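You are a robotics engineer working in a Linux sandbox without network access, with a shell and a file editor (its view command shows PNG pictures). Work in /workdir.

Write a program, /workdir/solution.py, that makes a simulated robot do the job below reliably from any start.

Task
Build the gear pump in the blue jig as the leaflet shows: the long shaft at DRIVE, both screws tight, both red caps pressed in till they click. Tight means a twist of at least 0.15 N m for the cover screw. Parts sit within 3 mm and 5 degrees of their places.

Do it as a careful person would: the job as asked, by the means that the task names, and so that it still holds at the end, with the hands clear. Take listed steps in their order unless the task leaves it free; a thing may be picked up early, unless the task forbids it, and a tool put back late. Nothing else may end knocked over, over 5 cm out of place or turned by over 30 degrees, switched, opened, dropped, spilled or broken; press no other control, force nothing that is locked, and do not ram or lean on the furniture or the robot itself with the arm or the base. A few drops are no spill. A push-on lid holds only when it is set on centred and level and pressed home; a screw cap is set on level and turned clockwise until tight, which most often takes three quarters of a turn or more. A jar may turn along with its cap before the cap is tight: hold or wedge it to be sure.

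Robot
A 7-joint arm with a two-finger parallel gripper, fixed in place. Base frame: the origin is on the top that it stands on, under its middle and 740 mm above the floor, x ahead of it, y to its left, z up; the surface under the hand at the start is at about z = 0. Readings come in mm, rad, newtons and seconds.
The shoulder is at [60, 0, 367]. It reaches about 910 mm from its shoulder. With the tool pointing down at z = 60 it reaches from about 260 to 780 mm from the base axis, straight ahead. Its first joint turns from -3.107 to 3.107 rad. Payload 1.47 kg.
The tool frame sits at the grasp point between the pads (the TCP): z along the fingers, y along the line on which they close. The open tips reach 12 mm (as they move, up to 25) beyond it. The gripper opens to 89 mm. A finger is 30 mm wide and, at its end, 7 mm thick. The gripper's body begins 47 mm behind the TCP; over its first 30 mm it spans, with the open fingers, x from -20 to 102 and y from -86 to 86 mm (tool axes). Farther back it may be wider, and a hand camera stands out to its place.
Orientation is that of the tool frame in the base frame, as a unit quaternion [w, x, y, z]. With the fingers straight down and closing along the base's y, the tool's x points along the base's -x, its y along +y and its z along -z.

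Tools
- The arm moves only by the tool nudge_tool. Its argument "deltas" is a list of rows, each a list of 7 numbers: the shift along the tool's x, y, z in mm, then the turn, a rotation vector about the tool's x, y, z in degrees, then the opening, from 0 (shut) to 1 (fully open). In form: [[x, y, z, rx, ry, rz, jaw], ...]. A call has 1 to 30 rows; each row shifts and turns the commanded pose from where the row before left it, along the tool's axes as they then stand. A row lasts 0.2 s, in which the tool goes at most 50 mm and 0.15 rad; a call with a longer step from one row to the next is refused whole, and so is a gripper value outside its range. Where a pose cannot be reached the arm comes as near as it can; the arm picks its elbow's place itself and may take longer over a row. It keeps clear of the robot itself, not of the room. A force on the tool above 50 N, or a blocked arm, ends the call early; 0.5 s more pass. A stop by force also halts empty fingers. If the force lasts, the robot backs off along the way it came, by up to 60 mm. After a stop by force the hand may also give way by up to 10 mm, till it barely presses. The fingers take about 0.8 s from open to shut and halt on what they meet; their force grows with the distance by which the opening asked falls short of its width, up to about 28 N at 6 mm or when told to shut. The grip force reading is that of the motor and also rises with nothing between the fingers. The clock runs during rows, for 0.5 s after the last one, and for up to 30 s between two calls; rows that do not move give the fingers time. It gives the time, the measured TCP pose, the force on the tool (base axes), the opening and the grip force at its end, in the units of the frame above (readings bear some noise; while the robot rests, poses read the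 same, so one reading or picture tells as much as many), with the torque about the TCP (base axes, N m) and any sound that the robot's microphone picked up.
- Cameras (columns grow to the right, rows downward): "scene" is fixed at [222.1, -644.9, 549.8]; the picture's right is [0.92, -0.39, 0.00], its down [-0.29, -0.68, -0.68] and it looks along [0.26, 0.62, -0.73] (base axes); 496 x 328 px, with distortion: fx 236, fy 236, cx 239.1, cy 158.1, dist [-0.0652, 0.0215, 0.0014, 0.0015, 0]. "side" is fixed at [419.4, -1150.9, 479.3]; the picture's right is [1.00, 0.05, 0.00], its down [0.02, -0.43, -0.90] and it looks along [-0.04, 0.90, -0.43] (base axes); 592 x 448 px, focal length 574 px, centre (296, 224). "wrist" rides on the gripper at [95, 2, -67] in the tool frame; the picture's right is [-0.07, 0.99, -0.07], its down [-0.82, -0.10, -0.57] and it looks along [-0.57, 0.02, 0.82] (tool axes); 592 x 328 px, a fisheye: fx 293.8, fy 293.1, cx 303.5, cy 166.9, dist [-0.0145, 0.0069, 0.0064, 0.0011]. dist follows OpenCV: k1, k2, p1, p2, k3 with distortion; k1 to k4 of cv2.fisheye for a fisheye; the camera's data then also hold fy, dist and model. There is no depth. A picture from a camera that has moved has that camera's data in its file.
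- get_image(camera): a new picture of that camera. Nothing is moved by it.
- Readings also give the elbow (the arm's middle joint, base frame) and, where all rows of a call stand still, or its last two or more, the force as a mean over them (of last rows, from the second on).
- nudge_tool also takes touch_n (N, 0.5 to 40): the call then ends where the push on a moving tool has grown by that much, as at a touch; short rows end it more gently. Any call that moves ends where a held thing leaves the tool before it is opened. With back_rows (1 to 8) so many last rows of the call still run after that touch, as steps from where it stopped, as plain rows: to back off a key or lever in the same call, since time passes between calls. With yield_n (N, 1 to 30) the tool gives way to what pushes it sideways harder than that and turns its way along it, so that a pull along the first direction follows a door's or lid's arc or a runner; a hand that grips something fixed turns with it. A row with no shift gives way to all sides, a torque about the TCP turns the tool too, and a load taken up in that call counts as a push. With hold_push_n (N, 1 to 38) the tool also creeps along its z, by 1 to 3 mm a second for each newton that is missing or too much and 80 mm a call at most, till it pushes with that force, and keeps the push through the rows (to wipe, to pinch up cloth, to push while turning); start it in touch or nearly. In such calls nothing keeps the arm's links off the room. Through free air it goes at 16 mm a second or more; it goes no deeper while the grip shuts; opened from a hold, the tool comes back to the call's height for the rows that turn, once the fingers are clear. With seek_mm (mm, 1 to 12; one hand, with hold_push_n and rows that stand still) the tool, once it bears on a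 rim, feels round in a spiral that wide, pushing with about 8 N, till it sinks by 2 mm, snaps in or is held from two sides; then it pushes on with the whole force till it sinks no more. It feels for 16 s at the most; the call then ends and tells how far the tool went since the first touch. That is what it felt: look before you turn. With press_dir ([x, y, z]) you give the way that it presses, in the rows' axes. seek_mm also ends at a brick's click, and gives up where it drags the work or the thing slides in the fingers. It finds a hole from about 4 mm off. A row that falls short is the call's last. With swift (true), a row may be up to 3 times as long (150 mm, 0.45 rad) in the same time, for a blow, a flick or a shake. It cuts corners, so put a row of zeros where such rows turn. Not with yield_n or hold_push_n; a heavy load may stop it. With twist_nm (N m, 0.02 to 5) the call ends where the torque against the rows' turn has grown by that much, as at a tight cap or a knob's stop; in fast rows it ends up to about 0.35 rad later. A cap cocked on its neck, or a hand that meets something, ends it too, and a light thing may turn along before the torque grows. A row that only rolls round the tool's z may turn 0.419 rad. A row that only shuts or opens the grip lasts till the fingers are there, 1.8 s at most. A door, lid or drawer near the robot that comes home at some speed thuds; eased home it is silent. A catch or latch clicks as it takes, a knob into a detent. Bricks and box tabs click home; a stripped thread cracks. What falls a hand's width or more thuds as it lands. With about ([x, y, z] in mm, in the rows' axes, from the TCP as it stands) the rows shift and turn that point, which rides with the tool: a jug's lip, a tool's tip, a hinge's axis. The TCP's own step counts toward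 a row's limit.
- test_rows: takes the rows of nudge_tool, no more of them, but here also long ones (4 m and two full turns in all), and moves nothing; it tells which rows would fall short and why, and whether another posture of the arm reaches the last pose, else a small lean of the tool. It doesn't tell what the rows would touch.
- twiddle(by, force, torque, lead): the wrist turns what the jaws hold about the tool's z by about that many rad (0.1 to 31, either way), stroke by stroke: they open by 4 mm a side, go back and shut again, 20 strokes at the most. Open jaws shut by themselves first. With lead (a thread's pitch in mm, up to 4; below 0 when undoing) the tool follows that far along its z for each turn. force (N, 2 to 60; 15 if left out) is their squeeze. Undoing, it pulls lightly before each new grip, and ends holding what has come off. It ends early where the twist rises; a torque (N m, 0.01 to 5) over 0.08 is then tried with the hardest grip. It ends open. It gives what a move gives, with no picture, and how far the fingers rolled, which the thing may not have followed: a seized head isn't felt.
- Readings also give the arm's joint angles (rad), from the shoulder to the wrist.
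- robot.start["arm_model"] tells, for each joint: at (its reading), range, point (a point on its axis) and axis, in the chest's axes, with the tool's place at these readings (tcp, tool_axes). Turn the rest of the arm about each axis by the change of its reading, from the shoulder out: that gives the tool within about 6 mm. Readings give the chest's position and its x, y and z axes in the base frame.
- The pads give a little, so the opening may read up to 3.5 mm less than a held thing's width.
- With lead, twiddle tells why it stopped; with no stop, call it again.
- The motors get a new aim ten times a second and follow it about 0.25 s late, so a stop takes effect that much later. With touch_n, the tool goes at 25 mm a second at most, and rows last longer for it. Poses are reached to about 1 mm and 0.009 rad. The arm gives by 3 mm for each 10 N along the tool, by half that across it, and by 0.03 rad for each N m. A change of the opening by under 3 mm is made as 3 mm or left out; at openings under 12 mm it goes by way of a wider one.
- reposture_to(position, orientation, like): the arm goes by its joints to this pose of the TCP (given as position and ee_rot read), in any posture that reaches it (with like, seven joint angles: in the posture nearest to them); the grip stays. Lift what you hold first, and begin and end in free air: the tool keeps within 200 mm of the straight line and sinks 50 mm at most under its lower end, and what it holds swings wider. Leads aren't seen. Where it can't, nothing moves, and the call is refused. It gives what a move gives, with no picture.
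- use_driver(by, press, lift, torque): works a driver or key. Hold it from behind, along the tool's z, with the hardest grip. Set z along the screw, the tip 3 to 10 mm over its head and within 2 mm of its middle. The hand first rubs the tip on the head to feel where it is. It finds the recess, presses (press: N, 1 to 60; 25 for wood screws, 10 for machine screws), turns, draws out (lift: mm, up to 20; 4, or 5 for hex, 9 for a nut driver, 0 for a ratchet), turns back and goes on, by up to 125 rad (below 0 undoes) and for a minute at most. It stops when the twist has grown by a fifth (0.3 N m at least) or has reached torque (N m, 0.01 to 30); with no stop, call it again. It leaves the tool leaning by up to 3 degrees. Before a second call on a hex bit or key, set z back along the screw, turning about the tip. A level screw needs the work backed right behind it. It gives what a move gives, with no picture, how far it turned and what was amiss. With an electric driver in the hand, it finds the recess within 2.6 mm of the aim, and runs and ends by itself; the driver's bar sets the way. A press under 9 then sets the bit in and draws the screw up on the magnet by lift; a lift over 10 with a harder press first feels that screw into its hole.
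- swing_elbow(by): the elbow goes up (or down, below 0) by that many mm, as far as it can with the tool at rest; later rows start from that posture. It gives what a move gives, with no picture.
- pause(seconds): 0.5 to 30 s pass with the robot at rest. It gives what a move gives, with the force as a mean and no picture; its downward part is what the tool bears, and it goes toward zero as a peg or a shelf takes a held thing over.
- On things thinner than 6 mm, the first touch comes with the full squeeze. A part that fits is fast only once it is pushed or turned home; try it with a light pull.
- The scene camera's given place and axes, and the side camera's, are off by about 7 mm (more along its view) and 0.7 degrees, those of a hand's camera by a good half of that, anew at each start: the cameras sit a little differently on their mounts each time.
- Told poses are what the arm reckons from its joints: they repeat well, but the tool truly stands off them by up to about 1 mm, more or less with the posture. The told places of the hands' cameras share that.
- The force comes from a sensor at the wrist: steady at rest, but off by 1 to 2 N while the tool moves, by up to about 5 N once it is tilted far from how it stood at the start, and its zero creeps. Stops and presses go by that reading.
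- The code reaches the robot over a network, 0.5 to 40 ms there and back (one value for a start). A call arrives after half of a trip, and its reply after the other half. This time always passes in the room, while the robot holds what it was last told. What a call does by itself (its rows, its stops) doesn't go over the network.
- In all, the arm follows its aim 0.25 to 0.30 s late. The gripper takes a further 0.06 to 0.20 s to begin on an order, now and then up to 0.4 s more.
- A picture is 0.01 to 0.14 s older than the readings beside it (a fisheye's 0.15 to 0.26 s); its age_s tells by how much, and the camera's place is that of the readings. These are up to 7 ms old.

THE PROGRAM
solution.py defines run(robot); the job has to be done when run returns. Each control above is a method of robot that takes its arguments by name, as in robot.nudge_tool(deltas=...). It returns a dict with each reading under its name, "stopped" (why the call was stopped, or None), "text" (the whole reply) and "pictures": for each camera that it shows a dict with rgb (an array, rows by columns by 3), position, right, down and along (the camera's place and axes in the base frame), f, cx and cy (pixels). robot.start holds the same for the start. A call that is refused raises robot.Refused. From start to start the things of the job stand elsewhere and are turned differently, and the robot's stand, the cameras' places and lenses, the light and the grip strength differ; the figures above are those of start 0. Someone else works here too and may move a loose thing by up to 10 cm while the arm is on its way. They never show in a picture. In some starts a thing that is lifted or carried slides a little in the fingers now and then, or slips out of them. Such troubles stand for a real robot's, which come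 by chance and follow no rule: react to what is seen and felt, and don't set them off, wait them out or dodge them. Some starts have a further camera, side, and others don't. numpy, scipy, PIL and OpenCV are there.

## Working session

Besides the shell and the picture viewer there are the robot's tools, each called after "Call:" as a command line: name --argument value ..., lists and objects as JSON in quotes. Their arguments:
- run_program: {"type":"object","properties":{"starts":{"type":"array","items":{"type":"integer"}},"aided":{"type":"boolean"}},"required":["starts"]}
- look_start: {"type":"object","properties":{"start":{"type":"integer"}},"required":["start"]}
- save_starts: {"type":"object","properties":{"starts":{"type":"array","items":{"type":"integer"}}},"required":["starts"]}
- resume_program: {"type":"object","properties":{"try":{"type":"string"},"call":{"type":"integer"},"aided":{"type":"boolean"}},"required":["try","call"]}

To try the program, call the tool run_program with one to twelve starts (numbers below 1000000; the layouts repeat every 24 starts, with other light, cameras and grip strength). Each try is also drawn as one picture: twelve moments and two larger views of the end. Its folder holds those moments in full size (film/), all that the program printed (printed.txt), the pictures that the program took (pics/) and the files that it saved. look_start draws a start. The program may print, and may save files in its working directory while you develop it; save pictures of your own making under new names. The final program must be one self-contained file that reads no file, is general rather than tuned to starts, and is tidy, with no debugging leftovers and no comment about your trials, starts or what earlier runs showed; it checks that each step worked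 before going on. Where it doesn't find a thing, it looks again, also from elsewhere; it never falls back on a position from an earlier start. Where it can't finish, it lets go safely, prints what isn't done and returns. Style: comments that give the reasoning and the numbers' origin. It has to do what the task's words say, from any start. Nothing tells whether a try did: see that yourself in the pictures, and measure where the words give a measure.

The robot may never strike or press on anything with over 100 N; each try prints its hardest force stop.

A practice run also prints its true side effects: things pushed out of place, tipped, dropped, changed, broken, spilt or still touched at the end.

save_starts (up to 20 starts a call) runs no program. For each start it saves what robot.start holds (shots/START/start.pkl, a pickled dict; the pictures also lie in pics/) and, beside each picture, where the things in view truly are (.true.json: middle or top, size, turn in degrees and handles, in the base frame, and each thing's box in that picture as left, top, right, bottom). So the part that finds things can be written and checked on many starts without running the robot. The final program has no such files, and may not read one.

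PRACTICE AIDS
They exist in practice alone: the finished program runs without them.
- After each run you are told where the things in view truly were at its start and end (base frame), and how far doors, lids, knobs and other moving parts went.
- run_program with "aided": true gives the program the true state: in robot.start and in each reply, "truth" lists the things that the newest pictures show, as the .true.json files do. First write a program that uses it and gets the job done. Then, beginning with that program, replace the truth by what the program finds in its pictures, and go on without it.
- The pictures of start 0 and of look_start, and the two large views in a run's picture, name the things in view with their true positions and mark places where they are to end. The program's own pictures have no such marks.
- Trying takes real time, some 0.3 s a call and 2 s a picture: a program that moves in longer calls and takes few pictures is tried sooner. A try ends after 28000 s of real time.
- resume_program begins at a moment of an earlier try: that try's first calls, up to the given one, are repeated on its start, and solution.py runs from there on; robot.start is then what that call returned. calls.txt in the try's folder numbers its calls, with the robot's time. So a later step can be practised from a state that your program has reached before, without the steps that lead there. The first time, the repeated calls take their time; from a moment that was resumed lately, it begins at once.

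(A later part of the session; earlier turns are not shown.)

Call:
run_program --starts '[42,41]'

```text
start 42: the program ran to its end; ended at 2184 s after 1474 calls; force stops 0; side effects: none; picture: runs/041_start42/film.png
truly, at the start (base frame, mm): pump end plate middle [450.0, -152.0, 3.0], turned -63.0 degrees; pump housing middle [316.0, -85.0, 3.0], turned -133.0 degrees; drive gear middle [322.0, -397.0, 28.0], turned 37.0 degrees; idler gear middle [387.0, -550.0, 8.0], turned -42.0 degrees; pump cover middle [250.0, -323.0, 2.0], turned 132.0 degrees; bearing bush middle [191.0, -110.0, 1.0], turned 139.0 degrees; pump dowel middle [439.0, -395.0, 19.0], turned -48.0 degrees; bearing bush middle [190.0, -239.0, 1.0], turned 17.0 degrees; pump dowel middle [468.0, -428.0, 19.0], turned -48.0 degrees; cover screw middle [417.0, -347.0, -1.0], turned -114.0 degrees; cover screw middle [573.0, -513.0, -1.0], turned 2.0 degrees; port cap middle [501.0, -329.0, 12.0], turned -48.0 degrees; port cap middle [535.0, -434.0, 2.0], turned 58.0 degrees; leaflet middle [644.0, -103.0, 126.0], turned -41.0 degrees; yellow hex key middle [611.0, -445.0, 56.0], turned -48.0 degrees
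truly, at the end (base frame, mm): pump end plate middle [349.0, -263.0, 13.0], turned -49.0 degrees; pump housing middle [348.0, -263.0, 31.0], turned 132.0 degrees; drive gear middle [340.0, -253.0, 44.0], turned 74.0 degrees; idler gear middle [356.0, -272.0, 31.0], turned 137.0 degrees; pump cover middle [348.0, -262.0, 48.0], turned -48.0 degrees; bearing bush middle [357.0, -272.0, 15.0], turned 135.0 degrees; pump dowel middle [314.0, -249.0, 29.0], turned -49.0 degrees; bearing bush middle [340.0, -253.0, 15.0], turned 38.0 degrees; pump dowel middle [382.0, -277.0, 29.0], turned -38.0 degrees; cover screw middle [358.0, -298.0, 40.0], turned -126.0 degrees; cover screw middle [339.0, -227.0, 40.0], turned -43.0 degrees; port cap middle [361.0, -251.0, 58.0], turned -11.0 degrees; port cap middle [335.0, -274.0, 58.0], turned -137.0 degrees; leaflet middle [644.0, -103.0, 126.0], turned -41.0 degrees; yellow hex key middle [610.0, -445.0, 56.0], turned -49.0 degrees
[684] screw: it hangs 34.3 mm above its seat
[798] screw: it is not in its seat (felt -3.7 mm off its height)
[1129] tightening the screws: the key has slid in the fingers and is taken anew
[1472] The pump is built.

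start 41: the program ran to its end; ended at 526 s after 350 calls; force stops 0; side effects: none; picture: runs/041_start41/film.png
truly, at the start (base frame, mm): pump end plate middle [359.0, -396.0, 2.0], turned -75.0 degrees; pump housing middle [434.0, -157.0, 2.0], turned -46.0 degrees; drive gear middle [455.0, -533.0, 26.0], turned -38.0 degrees; idler gear middle [558.0, -617.0, 13.0], turned 94.0 degrees; pump cover middle [591.0, -248.0, 1.0], turned 159.0 degrees; bearing bush middle [447.0, -363.0, 0.0], turned 8.0 degrees; pump dowel middle [576.0, -403.0, 18.0], turned -39.0 degrees; bearing bush middle [204.0, -134.0, 0.0], turned -9.0 degrees; pump dowel middle [610.0, -431.0, 18.0], turned -39.0 degrees; cover screw middle [594.0, -491.0, -2.0], turned 19.0 degrees; cover screw middle [479.0, -495.0, -2.0], turned -159.0 degrees; port cap middle [470.0, -428.0, 1.0], turned -124.0 degrees; port cap middle [660.0, -356.0, 11.0], turned -39.0 degrees
truly, at the end (base frame, mm): pump end plate middle [465.0, -288.0, 12.0], turned -39.0 degrees; pump housing middle [434.0, -157.0, 2.0], turned -46.0 degrees; drive gear middle [455.0, -533.0, 26.0], turned -38.0 degrees; idler gear middle [558.0, -617.0, 13.0], turned 94.0 degrees; pump cover middle [591.0, -248.0, 1.0], turned 159.0 degrees; bearing bush middle [455.0, -280.0, 14.0], turned 11.0 degrees; pump dowel middle [576.0, -403.0, 18.0], turned -39.0 degrees; bearing bush middle [123.0, -103.0, 0.0], turned -3.0 degrees; pump dowel middle [610.0, -431.0, 18.0], turned -39.0 degrees; cover screw middle [594.0, -491.0, -2.0], turned 19.0 degrees; cover screw middle [479.0, -495.0, -2.0], turned -159.0 degrees; port cap middle [470.0, -428.0, 1.0], turned -124.0 degrees; port cap middle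 [660.0, -356.0, 11.0], turned -39.0 degrees; yellow hex key middle [753.0, -424.0, 55.0], turned -39.0 degrees
[176] bush: it does not seem to be where it was
[348] Stopped: no bush was found. Not done: bush, dowel, dowel, housing, drive gear, idler gear, cover, screw, screw, cap, cap.
```

```bash
cd /workdir && cat ev; ./ev 041_start41 0 400 | cut -c1-330 | tail -40; grep LIFT runs/041_*/log.txt
```

```text
#!/bin/bash
# events of a run: ev RUN [from to]
awk -v a=${2:-0} -v b=${3:-99999} '$1>=a&&$1<=b&&$3~/^[A-Z]/' runs/$1/log.txt | sed -E 's/  +/ /g; s/\[ /[/g; s/ \]/]/g; s/ top in tool//' | cut -c1-${W:-150}
 83 108.6 LIFT 0.6
 83 108.6 RECOGNISE 13 views 25s end plate [-14.4 -150.1 -1.] T0 ev14.5; housing [-106.6 82.3 -1.] T0 ev14.6; cover [73.5 110.2 -2.] T0 ev14.7; drive 
 91 142.5 RECOGNISE 2 views 1s end plate [-14.5 -150.1 -1.] T0 ev14.7
 91 142.5 MOVE end plate 0s seat=(0, 0, 0) pick h143 l0 place h-180 l0 w54.0 open64.0 short-0.0 [-0. 0. 8.1] [-0. 0. 0.]
 109 165.0 LOWERED end plate calls 5 off [0.1 -0.3 -0.3 0.2 -0. -0.2]
 114 172.7 TAMP end plate -0.2
 117 175.3 PUMP True [0.3 -0.2 -1.4 0.2] slid [0.4 -0.2] q 0.84
 125 183.9 RECOGNISE 2 views 0s bush [33.3 -69.4 -3.] T-0 ev7.1
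 125 183.9 MOVE bush 1s seat=(-12.5, 0, 4) pick h180 l-0 place h-178 l0 w18.0 open25.0 short8.5 [-0. 0. 18.] [-12.2 -0.3 4.]
 137 198.7 PUMP True [0.7 -0. -0.1 -0.1] slid [0.7 -0.] q 0.77
 146 208.8 LOWERED bush calls 9 off [-0.7 0. -0.8 -0.1 -0.3 -0.1]
 159 225.4 TAMP bush -0.1
 162 228.0 PUMP True [0.1 0.1 -1.6 -0.1] slid [0.1 0.] q 0.86
 170 240.6 RECOGNISE 2 views 0s bush [-299.1 -43.4 -3.] T0 ev6.7
 170 240.6 MOVE bush 3s seat=(12.5, 0, 4) pick h-153 l0 place h179 l0 w18.0 open28.0 short8.5 [-0. -0. 18.] [12.6 0. 4.]
 176 252.2 PRINT bush: it does not seem to be where it was
 184 264.3 RECOGNISE 2 views 0s bush LOST
 203 290.1 RECOGNISE 6 views 0s bush LOST
 203 290.1 RECOGNISE 6 views 0s bush LOST
 203 290.1 RECOGNISE 6 views 0s bush LOST
 203 290.1 RECOGNISE 6 views 0s bush LOST
 203 290.1 RECOGNISE 6 views 0s bush LOST
 203 290.1 RECOGNISE 6 views 0s bush LOST
 203 290.1 RECOGNISE 6 views 0s bush LOST
 258 358.3 RECOGNISE 14 views 25s housing [-106.8 82.7 -1.] T0 ev14.8; cover [73.4 110.1 -2.] T0 ev13.6; drive gear [146.5 -196.8 23.8] T0 ev7.5; idle
 304 429.5 RECOGNISE 12 views 23s housing [-107. 82.6 -1.] T0 ev14.8; cover [72.9 110.3 -2.] T0 ev14.6; drive gear [146.3 -197.2 23.8] T0 ev6.6; idler
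 348 500.4 RECOGNISE 12 views 23s housing [-106.3 82.7 -1.] T0 ev15.1; cover [73.3 110.6 -2.] T0 ev14.9; drive gear [146.6 -197.2 23.8] T-0 ev5.1; idl
 348 500.4 PRINT Stopped: no bush was found. Not done: bush, dowel, dowel, housing, drive gear, idler gear, cover, screw, screw, cap, cap.
runs/041_start41/log.txt:  83  108.6 LIFT 0.6
runs/041_start42/log.txt:  80  109.0 LIFT -2.4
```

View /workdir/runs/041_start41/film.png

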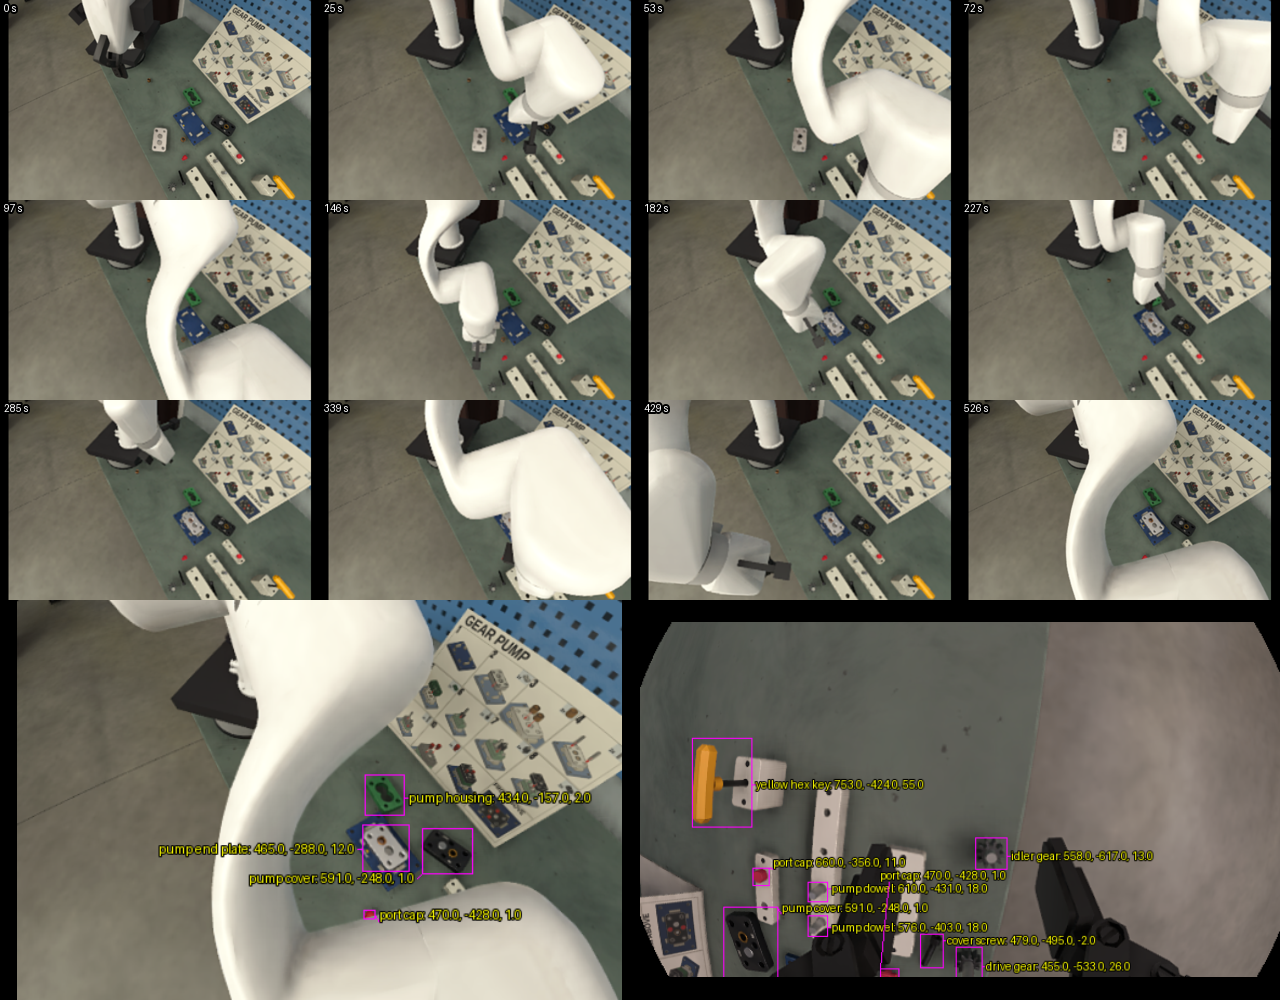

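```bash
cd /workdir && cat rl.py; grep -n "PIC" runs/041_start41/log.txt | awk '$2>=176 && $2<=204' | cut -c1-80; cat src/06_bench.py; grep -n "STAND" src/03_robot.py
```

```text
from ds import *
import sys,time
KINDS={k.name:k for k in NAMES.values()}
def pics(run):
    f=open(glob.glob('/workdir/runs/%s/pics.pkl'%run)[0],'rb'); out={}
    while True:
        try: d=pickle.load(f)
        except Exception: break
        out[d['n']]=d
    return out
def bench(d):
    b=d['bench']; B=Bench(b['jig'],b['leaflet']); B.pump=b['pump']
    for p,(n,s,seat) in zip(B.parts,b['parts']):
        p.seat=seat
        if s:
            p.seen=Sighting.__new__(Sighting); p.seen.kind=p.kind; p.seen.pose,p.seen.spot,p.seen.tilt,p.seen.floor=s; p.where=p.seen.middle
    return B
def view(d,B=None):
    P=dict(d['P'],rgb=cv2.imdecode(d['P']['png'],1)); v=View(P,d['mount'],(d['T'],d['w']))
    return (B or bench(d)).prepare(v) if d['bench'] else v
def job_at(run,d):
    class R: pass
    r=R(); r.start=pickle.load(open(glob.glob('/workdir/runs/%s/start.pkl'%run)[0],'rb')); job=Job(r)
    job.eye.bench=bench(d); job.eye.mount=d['mount']; job.arm.pose=d['T']; job.arm.posture=d['q']; job.arm.width=d['w']; return job
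def overlay(d,k=1):
    v=view(d); im=cv2.resize(gam(v.picture['rgb']),None,fx=k,fy=k,interpolation=cv2.INTER_CUBIC)
    if d['bench']:
        B=bench(d); L=[(p.kind,p.seen.pose if p.seen else B.pump@p.seat) for p in B.parts if p.seen or (p.seat is not None and (p is B.top_slab() or p.seat[2,3]+p.kind.length>=B.top_slab().seat[2,3]+17))]
        if d['held']: L.append((KINDS[d['held'][0]],d['T']@inverse(d['held'][1][1])))
        for kind,pose in L:
            e=kind.edges(point(inverse(pose),*v.eye)); px=v.project(place(pose,e[:,:3]))
            for p,s in zip((px+.5)*k-.5,v.shows(px)): cv2.circle(im,tuple(np.round(p*16).astype(int).tolist()),7,(0,255,255) if s else (255,0,255),-1,cv2.LINE_AA,4)
    cv2.putText(im,str(d['n']),(2,14),0,.5,(255,255,0),1); return im
if __name__=='__main__':
    D=pics(sys.argv[1]); ns=[int(n) for n in sys.argv[2:]]
    sheet([overlay(D[n],2 if len(ns)==1 else 1) for n in ns],min(2,len(ns)))
191: 176  252.2    fit/advance/take/check_still_there/picture PIC
196: 180  256.4    fit/find/close_views/visit/picture PIC
200: 184  264.3    fit/find/close_views/visit/picture PIC
206: 189  272.0    fit/find/search_near/sweep/visit/picture PIC
212: 195  280.6    fit/find/search_near/sweep/visit/picture PIC
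216: 199  285.5    fit/find/search_near/sweep/visit/picture PIC
220: 203  290.1    fit/find/search_near/sweep/visit/picture PIC
# ---------------------------------------------------------------------------------------------
# What is known about the bench
# ---------------------------------------------------------------------------------------------

# The plainest come first: what has been recognised is blanked for the rest. The two gears can be
# taken for each other, so they are decided together.
SEARCH_ORDER = [(KEY,), (COVER,), (HOUSING,), (END_PLATE,), (CAP,), (BUSH,), (SCREW,), (DRIVE_GEAR, IDLER_GEAR),
                (DOWEL,)]


def grown(corners, margin):
    return corners + margin * sum(unit(corners - np.roll(corners, way, 0)) for way in (-1, 1))


class Part:
    def __init__(self, kind):
        self.kind = kind
        self.seen = None        # its last Sighting, while it lies loose
        self.seat = None        # its pose in the pump's frame, once it is in the pump
        self.where = None       # where its middle was last seen, put down or lost
        self.tries = 0
        self.doubted = False

    def is_near(self, centre):
        return self.where is not None and np.linalg.norm((self.where - centre)[:2]) < 60


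class Bench:
    def __init__(self, jig, leaflet):
        self.jig = self.pump = jig
        self.leaflet = leaflet
        kinds = [END_PLATE, HOUSING, COVER, DRIVE_GEAR, IDLER_GEAR] + 2 * [BUSH, DOWEL, SCREW, CAP] + [KEY]
        self.parts = [Part(kind) for kind in kinds]
        self.key = self.parts[-1]
        self.misses = []        # sightings at which the jaws shut on nothing

    @property
    def top(self):
        """A frame on the bench top, under the jig."""
        return raised(self.jig, -JIG_THICKNESS)

    def frame_of(self, kind):
        """The frame in which such a part's seat is given."""
        return self.jig if kind is KEY else self.pump

    def fixtures(self):
        return [place(self.jig, corners) for corners in [JIG_OUTLINE, *JIG_STOPS, *RACKS, KEY_HOLDER]]

    def ledges(self):
        """Level tops onto which a part may fall, each as a frame and its half sizes."""
        tops = [(self.jig, corners) for corners in [JIG_OUTLINE, *RACKS, KEY_HOLDER]]
        slab = self.top_slab()
        if slab:
            tops.append((self.pump @ slab.seat, Slab.OUTLINE + [0, 0, slab.kind.length]))
        return [(frame @ shift(*corners.mean(0)), *(np.ptp(corners, axis=0)[:2] / 2 + 30)) for frame, corners in tops]

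    def ledge_edges(self):
        """The outlines of those things, and of the holes in them."""
        rims = [sides(corners * [1, 1, 0] + [0, 0, height], 0, 5) for corners in self.fixtures()
                for height in (corners[0, 2] - 0.5, self.top[2, 3])]
        rims += [loop(place(self.jig, circle(x, y, top, kind.sections[0, 2] + 0.5, 12)))
                 for kind, holes in RACK_HOLES.items() for x, y, _, top in holes]
        slab = self.top_slab()
        if slab:
            pose, marks = self.pump @ slab.seat, slab.kind.rims
            rims += [np.c_[place(pose, marks[:, :3]), marks[:, 3:] @ pose[:3, :3].T]]
            rims += [sides(place(pose, Slab.OUTLINE + [0, 0, height]), 0, 5) for height in (0, slab.kind.length)]
        return np.vstack(rims)

    def holes(self, kind):
        """Where such a part may stand in a hole, each as its spot and the height of the hole's mouth."""
        holes = [(self.jig, hole) for hole in RACK_HOLES.get(kind, [])]
        if kind is CAP and self.top_slab() and self.top_slab().kind is COVER:
            taken = [part.seat[1, 3] for part in self.parts if part.kind is CAP and part.seat is not None]
            holes += [(self.pump, (x, y, 45.3, 52)) for x, y in PORTS if not np.isclose(y, taken).any()]
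        return [(frame @ shift(x, y, bottom), frame[2, 3] + top) for frame, (x, y, bottom, top) in holes]

    def part_obstacles(self, parts):
        return [points for part in parts if part.seen or part.seat is not None
                for points in part.kind.obstacles(part.seen.pose if part.seen else self.pump @ part.seat)]

    def room(self, without=None):
        # The leaflet is a flight of steps up its slope; its prop reaches 195 mm back.
        leaflet = [place(self.leaflet, rectangle(-214, 214, y, 195, min(268, (y + 9) * np.tan(np.radians(62)))))
                   for y in range(-3, 140, 6)]
        parts = self.part_obstacles([part for part in self.parts if part is not without])
        if not (without and without.kind is KEY):       # the key is tall, so its place is shunned even unseen
            parts.append(place(self.jig, KEY_HANDLE))
        lost = [part.kind.length for part in self.parts if not part.seen and part.seat is None and part is not without]
        return HeightMap(self.top[2, 3], STAND + self.fixtures() + leaflet + parts,
                         unseen=self.jig[2, 3] + max(lost, default=-np.inf))

    def prepare(self, view):
        """Blanks the leaflet, whose drawings look like parts, and learns the colours."""
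        view.blank(place(self.leaflet, LEAFLET * 1.03 - [0, 4, 0]))
        points = place(self.top, block((-330, 480), (-215, 260), (0.5, 0.5), 10))
        view.learn_materials(points[self.room().above(points, 8) > 0])
        return view

    def top_slab(self):
        return max((part for part in self.parts if part.seat is not None and isinstance(part.kind, Slab)),
                   key=lambda part: part.seat[2, 3], default=None)

    def find_pump(self, views):
        """The pump can shift by a millimetre in the jig. Tells whether its top was made out."""
        slab = self.top_slab()
        seen = Sighting(views, slab.kind, self.pump @ slab.seat, reaches=(6, 3, 1.5))
        pump = seen.fitted @ inverse(slab.seat)
        found = seen.quality > 0.4 and np.abs(untwist(inverse(self.jig) @ pump)).max() < 4
        if found:
            self.pump = raised(pump, self.jig[2, 3] - pump[2, 3])
        return found

    def recognise(self, views, parts, frame, half_x, half_y):
        """Looks for these loose parts in a patch of the bench. Those that are not there count as lost."""
        for part in parts:
            part.seen = None
        views = [view.copy() for view in views]
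        for view in views if frame[2, 3] > self.top[2, 3] + 1 else []:
            view.strike_out(self.ledge_edges())     # a bright corner looks much like a dowel
        rest = [view.copy() for view in views]
        for view, corners in itertools.product(rest, self.fixtures()):
            for drop in np.arange(0, corners[0, 2] - frame[2, 3] - 0.5, 3):
                view.blank(grown(corners, 1.5) - [0, 0, drop])
        plan = Plan(rest, frame, half_x, half_y)
        for kinds in SEARCH_ORDER:
            wanted = [part for part in parts if part.kind in kinds]
            if not wanted:
                continue
            for view, points in itertools.product(rest, self.part_obstacles(self.parts)):
                if points[:, 2].max() > frame[2, 3] + 1:
                    view.cover(np.maximum(points, [-np.inf, -np.inf, frame[2, 3]]), 2)
            for view, points in itertools.product(views, self.part_obstacles([self.key])):
                view.cover(points, 2)       # it may hide what stands in the racks
            options = {kind: self.sightings(kind, views, plan) for kind in {part.kind for part in wanted}}
            choices = [choice for choice in itertools.product(*[options[part.kind] + [None] for part in wanted])
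                       if not any(a and b and a.overlaps(b) for a, b in itertools.combinations(choice, 2))]
            best = max(choices, key=lambda choice: sum(seen.evidence for seen in choice if seen))
            for part, seen in zip(wanted, best):
                part.seen, part.where = seen, seen.middle if seen else part.where

    def recognise_on_ledges(self, views, part):
        found, where = [], part.where
        for patch in self.ledges():
            self.recognise(views, [part], *patch)
            found += filter(None, [part.seen])
        part.seen = max(found, key=lambda seen: seen.evidence, default=None)
        part.where = part.seen.middle if part.seen else where

    def sightings(self, kind, views, plan):
        """Whatever looks like this kind of part, on the bench top or in its rack."""
        x, y = np.meshgrid(plan.xs, plan.ys)
        free = np.abs(self.room().above(place(plan.frame, np.stack([x, y, 0 * x], -1)), 2)) < 1
        guesses = [(False, spot, tilt, -np.inf) for tilt in kind.rests for spot in plan.search(kind, tilt, free, 3)]
        for spot, mouth in self.holes(kind):
            if (np.abs(point(inverse(plan.frame) @ spot)[:2]) < [plan.xs[-1], plan.ys[-1]]).all():
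                guesses += [(True, spot @ spin("z", yaw), 0, mouth) for yaw in kind.yaws(0)[::2]]
        found = []
        for racked, spot, tilt, floor in guesses:
            middle = point(spot @ kind.resting(tilt), z=kind.length / 2)
            near = [view.tinted(kind.material) for view in nearest_views(views if racked else plan.views, middle)]
            if near:
                # The key leans in its holder, by up to 5 mm at the handle.
                found.append(Sighting(near, kind, spot, tilt, floor, (12, 7) * (kind is KEY) + (4, 2.5, 1.5)))
                # A chance match is unlikely in one given hole, but the bench's bright edge is like a lying dowel.
                found[-1].evidence += 1 if racked else -0.7 * (kind is DOWEL and middle[2] < self.jig[2, 3])
        return [seen for seen in found if seen.evidence > 1.3
                and sum(miss.kind is kind and np.linalg.norm(miss.middle - seen.middle) < 4 for miss in self.misses) < 2
                and not any(part.seen and part.seen.overlaps(seen) for part in self.parts)]


111:STAND_PLATE = rectangle(-140, 139, -131, 220, 102)
112:STAND = [STAND_PLATE, circle(0, 0, 103, 120), circle(-105, 175, 900, 50), circle(60, 0, 420, 70)]
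146:        sheltered = (heights == STAND_PLATE[0, 2]) & (points[..., 2] < self.under)
```

```bash
cd /workdir && python3 rl.py 041_start41 176 180 184 189 195 199 203 && cat src/03_robot.py
```

```text
# ---------------------------------------------------------------------------------------------
# The robot's shape and the room around it
# ---------------------------------------------------------------------------------------------

def tip_reach(opening):
    """How far the fingertips stand beyond the TCP: they swing on 55 mm links, from 12 to 25 mm."""
    return np.sqrt(55 ** 2 - (np.asarray(opening) / 2 - 9.5) ** 2) - 30


def both_sides(*blocks):
    points = np.vstack(blocks)
    return np.vstack([points, points * [1, -1, 1]])


def finger_points(opening):
    """The fingers in the tool frame: 30 wide, 7 thick at the end and 13 farther up, first along a rib."""
    inner, tip = opening / 2, tip_reach(opening)
    return both_sides(block((-15, 15), (inner, inner + 7), (tip - 7, tip), 4),
                      block((-8, 8), (inner + 10, inner + 13), (tip - 8, tip - 8), 4),
                      block((-15, 15), (inner, inner + 13), (tip - 35, tip - 14), 7))


# Gripper body, connector box, camera with its bracket, and wrist, as measured in side pictures.
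HAND_BODY = np.vstack([block((-27, 27), (-50, 50), (-47, -75), 14),
                       block((-37, 37), (-52, 52), (-90, -150), 18),
                       block((-55, -30), (-20, 20), (-85, -125), 13),
                       block((75, 110), (-18, 18), (-62, -105), 12),
                       block((40, 70), (-10, 10), (-95, -135), 15)]
                      + [circle(0, 0, z, 47, 14) for z in range(-165, -290, -20)])
WRIST_LENGTH = 247      # from the TCP back to the level of the sixth joint (arm_model)
WRIST_REACH = 712       # that point's reach from the shoulder, less 10 mm to keep the elbow bent


def body_points(opening):
    inner, tip = opening / 2, tip_reach(opening)
    return np.vstack([HAND_BODY,
                      both_sides(block((-18, 18), (inner + 2, inner + 18), (tip - 52, tip - 38), 12),
                                 block((-15, 15), (inner + 18, inner + 44), (-65, tip - 58), 14))])


class Chain:
    """Kinematics of the arm, from robot.start["arm_model"]. Works on stacks of postures."""
    SPARE = np.array([0.08, 0.08, 0.08, 0.16, 0.08, 0.08, 0.08])    # the robot shuns the joints' ends, most the elbow's

    def __init__(self, start, tool):
        model = start["arm_model"]
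        chest = rigid(start["chest position"], np.array(start["chest axes"]).T)
        self.rest = np.array(model["at"])
        self.low, self.high = np.array(model["range"]).T
        self.points = place(chest, model["point"])
        self.axes = unit(np.array(model["axis"]) @ chest[:3, :3].T)
        self.skews = [np.cross(np.eye(3), axis) for axis in self.axes]
        self.tool = tool
        self.shoulder = self.points[0]

    def forward(self, postures):
        """The tool's pose, and a point and the axis of each joint."""
        angles = np.atleast_2d(postures) - self.rest
        pose = np.tile(np.eye(4), (len(angles), 1, 1))
        points, axes = [], []
        for angle, centre, axis, skew in zip(angles.T, self.points, self.axes, self.skews):
            points.append(point(pose, *centre))
            axes.append(pose[:, :3, :3] @ axis)
            step = np.tile(np.eye(4), (len(angles), 1, 1))
            angle = angle[:, None, None]
            step[:, :3, :3] += np.sin(angle) * skew + (1 - np.cos(angle)) * (skew @ skew)
            step[:, :3, 3] = centre - step[:, :3, :3] @ centre
            pose = pose @ step
        return pose @ self.tool, np.stack(points, 1), np.stack(axes, 1)

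    def follow(self, goals, postures, rounds=25):
        """Damped least squares from the given postures. Also tells which ones got there."""
        postures = np.array(np.atleast_2d(postures), float)
        scale = 300     # mm that count as much as one rad
        for left in range(rounds, 0, -1):
            pose, points, axes = self.forward(postures)
            turn = goals[..., :3, :3] @ np.swapaxes(pose[:, :3, :3], 1, 2)
            error = np.c_[(goals[..., :3, 3] - pose[:, :3, 3]) / scale,
                          Rotation.from_matrix(turn).as_rotvec()][..., None]
            columns = np.concatenate([np.cross(axes, pose[:, None, :3, 3] - points) / scale, axes], 2)
            jacobian = np.swapaxes(columns, 1, 2)
            # The spare joint keeps the elbow up; the last rounds only close the error.
            drift = np.zeros(postures.shape + (1,))
            drift[:, 2, 0] = -0.3 * postures[:, 2] * (left > 10)
            gain = columns @ inverse(jacobian @ columns + 1e-3 * np.eye(6))
            step = (gain @ (error - jacobian @ drift) + drift)[..., 0]
            step *= np.minimum(1, 0.4 / (np.abs(step).max(1, keepdims=True) + 1e-9))
            postures = np.clip(postures + step, self.low + self.SPARE, self.high - self.SPARE)
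        return postures, np.linalg.norm(error[..., 0], axis=1) * scale < 1

    def solve(self, goal):
        """Postures that reach the goal, the plainest first."""
        base = np.radians(bearing(point(goal, z=-WRIST_LENGTH) - self.shoulder))
        seeds = [[base, 0.3, 0, 1.8, forearm, 1.2, roll] for forearm in (-1, 0, 1) for roll in (-2, 0, 2)]
        postures, there = self.follow(goal, seeds, 40)
        postures = postures[there & (np.abs(postures[:, 2]) < 0.6)]
        return postures[np.argsort(np.abs(postures[:, [2, 4, 6]]) @ [1, 0.3, 0.1])]

    def forearm_points(self, postures):
        """The underside of the wrist and the forearm, a tube of 58 mm radius."""
        joints = self.forward(postures)[1]
        share = np.linspace(0, 1, 7)[:, None]
        centres = np.concatenate([joints[:, 5:6] + share * (joints[:, 3:4] - joints[:, 5:6]),
                                  (joints[:, 5:6] + joints[:, 6:7]) / 2], 1)
        bowl = np.vstack([circle(0, 0, -10, 57, 8), circle(0, 0, -45, 37, 8), [[0, 0, -58]]])
        return (centres[:, :, None] + bowl).reshape(len(joints), -1, 3)


# The robot's own stand, as measured in pictures: a plate that overhangs its round foot from 70 mm
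# up, a post on it and the arm's first link.
STAND_PLATE = rectangle(-140, 139, -131, 220, 102)
STAND = [STAND_PLATE, circle(0, 0, 103, 120), circle(-105, 175, 900, 50), circle(60, 0, 420, 70)]


class HeightMap:
    """Everything on the bench stands on it, so one height for each square millimetre will do.

    An obstacle is a set of points: their hull in plan, as high as the highest of them. A pose that
    clears the map can also be reached and left straight from above, unless a height is given below
    which things may go in under the stand's plate. Things not yet found may stand up to the unseen height.
    """
    CORNER = np.array([-500, -1100])
    SIZE = (2200, 1700)

    def __init__(self, table, obstacles, under=-np.inf, unseen=-np.inf):
        self.table, self.under, self.unseen = table, under, unseen
        self.obstacles = sorted(obstacles, key=lambda points: points[:, 2].max())
        self.heights = np.array([table] + [points[:, 2].max() for points in self.obstacles])
        self.layers, self.spaces = {}, {}

    def layer(self, margin):
        """The number of the height in each cell, with every obstacle grown sideways by the margin."""
        if margin not in self.layers:
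            self.layers[margin] = np.zeros(self.SIZE, np.uint8)
            rim = circle(0, 0, 0, max(margin - 0.5, 0), 12)[:, :2]      # drawing adds half a cell
            for number, points in enumerate(self.obstacles, 1):
                grown = (points[:, None, :2] + rim - self.CORNER).reshape(-1, 2)
                hull = cv2.convexHull(np.round(grown * 16).astype(np.int32))
                cv2.fillConvexPoly(self.layers[margin], hull, number, shift=4)
        return self.layers[margin]

    def above(self, points, margin):
        cells = np.round(points[..., :2] - self.CORNER).astype(np.int32)
        rows, columns = cells[..., 1].clip(0, self.SIZE[0] - 1), cells[..., 0].clip(0, self.SIZE[1] - 1)
        heights = self.heights[self.layer(margin)[rows, columns]]
        sheltered = (heights == STAND_PLATE[0, 2]) & (points[..., 2] < self.under)
        return points[..., 2] - np.where(sheltered, self.table, heights)

    def headroom(self, points, margin):
        return self.above(points, margin).min(-1)

    def space(self, points, height):
        """The level distance from each point to the nearest thing that rises above that height."""
        if height not in self.spaces:
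            free = (self.heights <= height).astype(np.uint8)[self.layer(0)]
            self.spaces[height] = cv2.distanceTransform(free, cv2.DIST_L2, 5)
        return View.sample(self.spaces[height], points[..., :2] - self.CORNER)

    def hides(self, points, eye):
        """Which points cannot be seen from the eye."""
        rays = points[..., None, :] + np.arange(3, 130, 4)[:, None] * unit(eye - points)[..., None, :]
        return self.headroom(rays, 0) < 0


# ---------------------------------------------------------------------------------------------
# Moving the arm
# ---------------------------------------------------------------------------------------------

class Arm:
    """The robot's controls, in terms of poses."""
    MARGIN = 12         # kept all round on the way from place to place
    LIFT = 70           # from where it works, the hand must be able to rise by so much

    def __init__(self, robot):
        self.robot = robot
        self.sounds = ""
        self.take(robot.start)
        self.chain = Chain(robot.start, self.pose)
        self.opening = self.width       # the opening last asked for
        self.load = np.zeros((0, 3))    # points of the held part, in the tool frame
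        self.favour = 0                 # the hand's preferred turn; it changes so that no attempt repeats a failed one
        self.snags = []                 # poses at which a grip came to nothing

    def take(self, reply):
        w, x, y, z = reply["ee_rot"]
        self.pose = rigid(reply["position"], Rotation.from_quat([x, y, z, w]).as_matrix())
        self.posture = np.array(reply["joint angles"])
        self.force = np.array(reply["contact_force"])
        self.torque = np.array(reply["wrist_torque"])
        self.width = reply["width"]
        self.stopped = reply.get("stopped") or ""
        self.sounds += " ".join(line for line in reply.get("text", "").splitlines() if line.startswith("heard"))

    @property
    def height(self):
        return self.pose[2, 3]

    def heard_click(self):
        return "snap" in self.sounds or "click" in self.sounds

    def row(self, motion=(0, 0, 0, 0, 0, 0), opening=None):
        opening = self.opening if opening is None else opening
        jaw = min(1.0, (opening + 0.5) / 89.3) if opening > 0 else 0.0   # from the width readings
        return [float(value) for value in motion] + [float(jaw)]

    def run(self, rows, **options):
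        """Runs the rows, 30 to a call. Returns why they were stopped, or ""."""
        for first in range(0, len(rows), 30):
            self.take(self.robot.nudge_tool(deltas=rows[first:first + 30], **options))
            self.check_load()
            if self.stopped:
                break
        return self.stopped

    def check_load(self):
        if len(self.load) and ("left the tool" in self.stopped or self.width < 3):
            self.load = self.load[:0]
            raise Setback("the part slipped out of the fingers")

    def rows_through(self, poses):
        return [self.row(untwist(inverse(a) @ b)) for a, b in zip(poses, poses[1:])]

    def line(self, start, goal, step):
        """Rows for a straight move; 8 degrees a row is just under the 0.15 rad allowed."""
        motion = untwist(inverse(start) @ goal)
        count = int(max(1, np.ceil(np.linalg.norm(motion[:3]) / step), np.ceil(np.linalg.norm(motion[3:]) / 8)))
        return self.rows_through(between(start, goal, count))

    def move(self, *goals, step=40, **options):
        """Straight lines through the goals. A still row at each lets the lagging arm catch up."""
        rows = []
        for start, goal in zip((self.pose,) + goals, goals):
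            rows += self.line(start, goal, step) + [self.row()]
        return self.run(rows, **options)

    def glide(self, *goals):
        """Through the goals without a halt."""
        self.run([row for start, goal in zip((self.pose,) + goals, goals) for row in self.line(start, goal, 40)]
                 + [self.row()])

    def settle(self, goal):
        """Takes out what a move fell short by. Steps under 0.4 mm are lost in the joints."""
        for _ in range(2):
            error = untwist(inverse(self.pose) @ goal)
            if np.linalg.norm(point(goal)[:2] - point(self.pose)[:2]) > 0.4 or np.abs(error[3:]).max() > 0.5:
                self.move(goal)

    def feel(self, goal, step=2.5, force=3):
        """Creeps toward the goal and tells whether something was touched on the way.

        3 N is above the 1 to 2 N by which the reading is off in motion.
        """
        return bool(self.move(goal, step=step, touch_n=force))

    def give(self, force):
        """How the tool shifts and turns (base axes) under a force.

        The stated 3 mm for 10 N along the tool and half that across, plus the joints' own give;
        their stiffness (N m per rad) is fitted to pose readings under load.
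        """
        pose, points, axes = (values[0] for values in self.chain.forward(self.posture))
        levers = np.cross(axes, point(pose) - points)
        angles = levers @ force / 1000 / [1700, 1450, 700, 580, 1300, 1900, 800]
        along = self.pose[:3, 2]
        return np.array([angles @ levers + 0.15 * (force + along * (along @ force)), np.degrees(angles @ axes)])

    def press(self, force, floor, until=lambda: False):
        """Pushes straight down, harder step by step, till the tool is at the floor or sinks no more.

        Left to itself the arm would give sideways and cock the part, so that is made up for.
        Returns the tool's lowest height.
        """
        start, sunk = self.pose, 1
        for _ in range(16):
            if self.height < floor or until() or (self.force[2] > force - 2.5 and sunk < 0.3):
                break
            drift = [(point(start) - point(self.pose)) * [1, 1, 0], untwist(start @ inverse(self.pose))[3:]]
            before = self.height
            self.ease(0.7 * np.array(drift) - self.give([0, 0, min(self.force[2] + 8, force)] - self.force))
            sunk = before - self.height
            if self.stopped:
                break
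        lowest = self.height
        if self.force[2] > 5:
            self.ease(self.give(self.force))
        return lowest

    def ease(self, motion):
        half = self.row((motion @ self.pose[:3, :3]).ravel() / 2)
        self.run([half, half, self.row()])

    def jaws(self, opening):
        self.opening = opening
        if opening > 0:
            self.load = self.load[:0]
        self.run([self.row()])

    def outline(self, poses, opening):
        return place(poses, np.vstack([finger_points(opening), body_points(opening), self.load]))

    def headroom(self, room, poses, opening):
        """The least height of the hand and its load over what lies within the margin."""
        return room.headroom(self.outline(poses, opening), self.MARGIN)

    def within_reach(self, poses):
        return np.linalg.norm(point(poses, z=-WRIST_LENGTH) - self.chain.shoulder, axis=-1) < WRIST_REACH

    def posture_for(self, room, goal, lift=0):
        """A posture that reaches the goal clear of the room, or None.

        For a plan, the hand must also be able to rise by the lift, with 0.2 rad to spare in each joint.
        The last joint is let off: a level hand with its camera on top always brings it near its end.
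        """
        if not self.within_reach(goal):
            return None
        for posture in self.chain.solve(goal)[:3]:
            if room.headroom(self.chain.forearm_points(posture), 0)[0] > (10 if lift else 5):
                both, there = self.chain.follow(raised(goal, np.array([0, lift])), [posture, posture], 12)
                spare = np.minimum(both - self.chain.low, self.chain.high - both)
                if not lift or (there.all() and (spare > 6 * [0.2] + [0.1 if goal[2, 2] > -0.75 else 0.2]).all()):
                    return posture
        return None

    def route(self, room, goal, posture, opening):
        """The lowest way that clears the room: up, across by the joints, and down.

        Returns the poses of the way up, and the poses and postures of the way across.
        """
        ends = np.stack([self.pose, goal])
        start, end = ends = raised(ends, np.maximum(0, self.MARGIN - self.headroom(room, ends, opening)))
        for level in np.arange(ends[:, 2, 3].min(), 560, 15):
            tops = raised(ends, np.maximum(0, level - ends[:, 2, 3]))
            both, there = self.chain.follow(tops, [self.posture, posture], 12)
            postures = np.linspace(*both, 41)
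            across = self.chain.forward(postures)[0]
            # Where a joint runs out on the way up, the hand comes as near as it can.
            across[[0, -1]] = np.where(there[:, None, None], tops, across[[0, -1]])
            way = np.concatenate([between(start, across[0], 5), across, between(across[-1], end, 5)])
            forearm = self.chain.forearm_points(postures[1:])
            clear = (room.above(forearm, 0) > 3) | (forearm[..., 2] > 300)      # up there is only the robot itself
            if (clear.all() and self.headroom(room, way, opening).min() > self.MARGIN - 2
                    and self.outline(across, opening)[..., 2].min() > room.unseen + self.MARGIN - 2):
                return (start, across[0]), across, postures
        raise NoWay("no clear way was found for the arm")

    def travel(self, room, goal, opening, like=None):
        """Goes to a goal in free air, in a posture like the given one. On the way the jaws take the opening."""
        posture = self.posture_for(room, goal) if like is None else self.chain.follow(goal, like)[0][0]
        if posture is None:
            raise NoWay("the arm cannot reach the pose")
        up, across, postures = self.route(room, goal, posture, max(self.width, opening))
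        if up[-1][2, 3] > self.height + 1:
            self.glide(*up)
        # Over a short way the straight line is as good as the joints' own.
        short = np.abs(postures[-1] - self.posture).max() < 0.6
        if short or not self.cross(across, postures):
            self.opening = opening
            self.move(*[across[-1]] * bool(short), goal)
        if np.abs(untwist(inverse(self.pose) @ goal)).max() > 4:
            raise Setback(f"the arm did not get to its pose ({self.stopped})")

    def cross(self, poses, postures):
        """Goes by the joints; a way that bulges too much for one call is halved. Returns why it was stopped, or ""."""
        x, y, z, w = Rotation.from_matrix(poses[-1, :3, :3]).as_quat().tolist()
        try:
            self.take(self.robot.reposture_to(position=point(poses[-1]).tolist(), orientation=[w, x, y, z],
                                              like=postures[-1].tolist()))
        except self.robot.Refused:
            half = len(poses) // 2
            if half < 5:
                return self.move(poses[-1])
            return self.cross(poses[:half + 1], postures[:half + 1]) or self.cross(poses[half:], postures[half:])
        self.check_load()
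        return self.stopped
```

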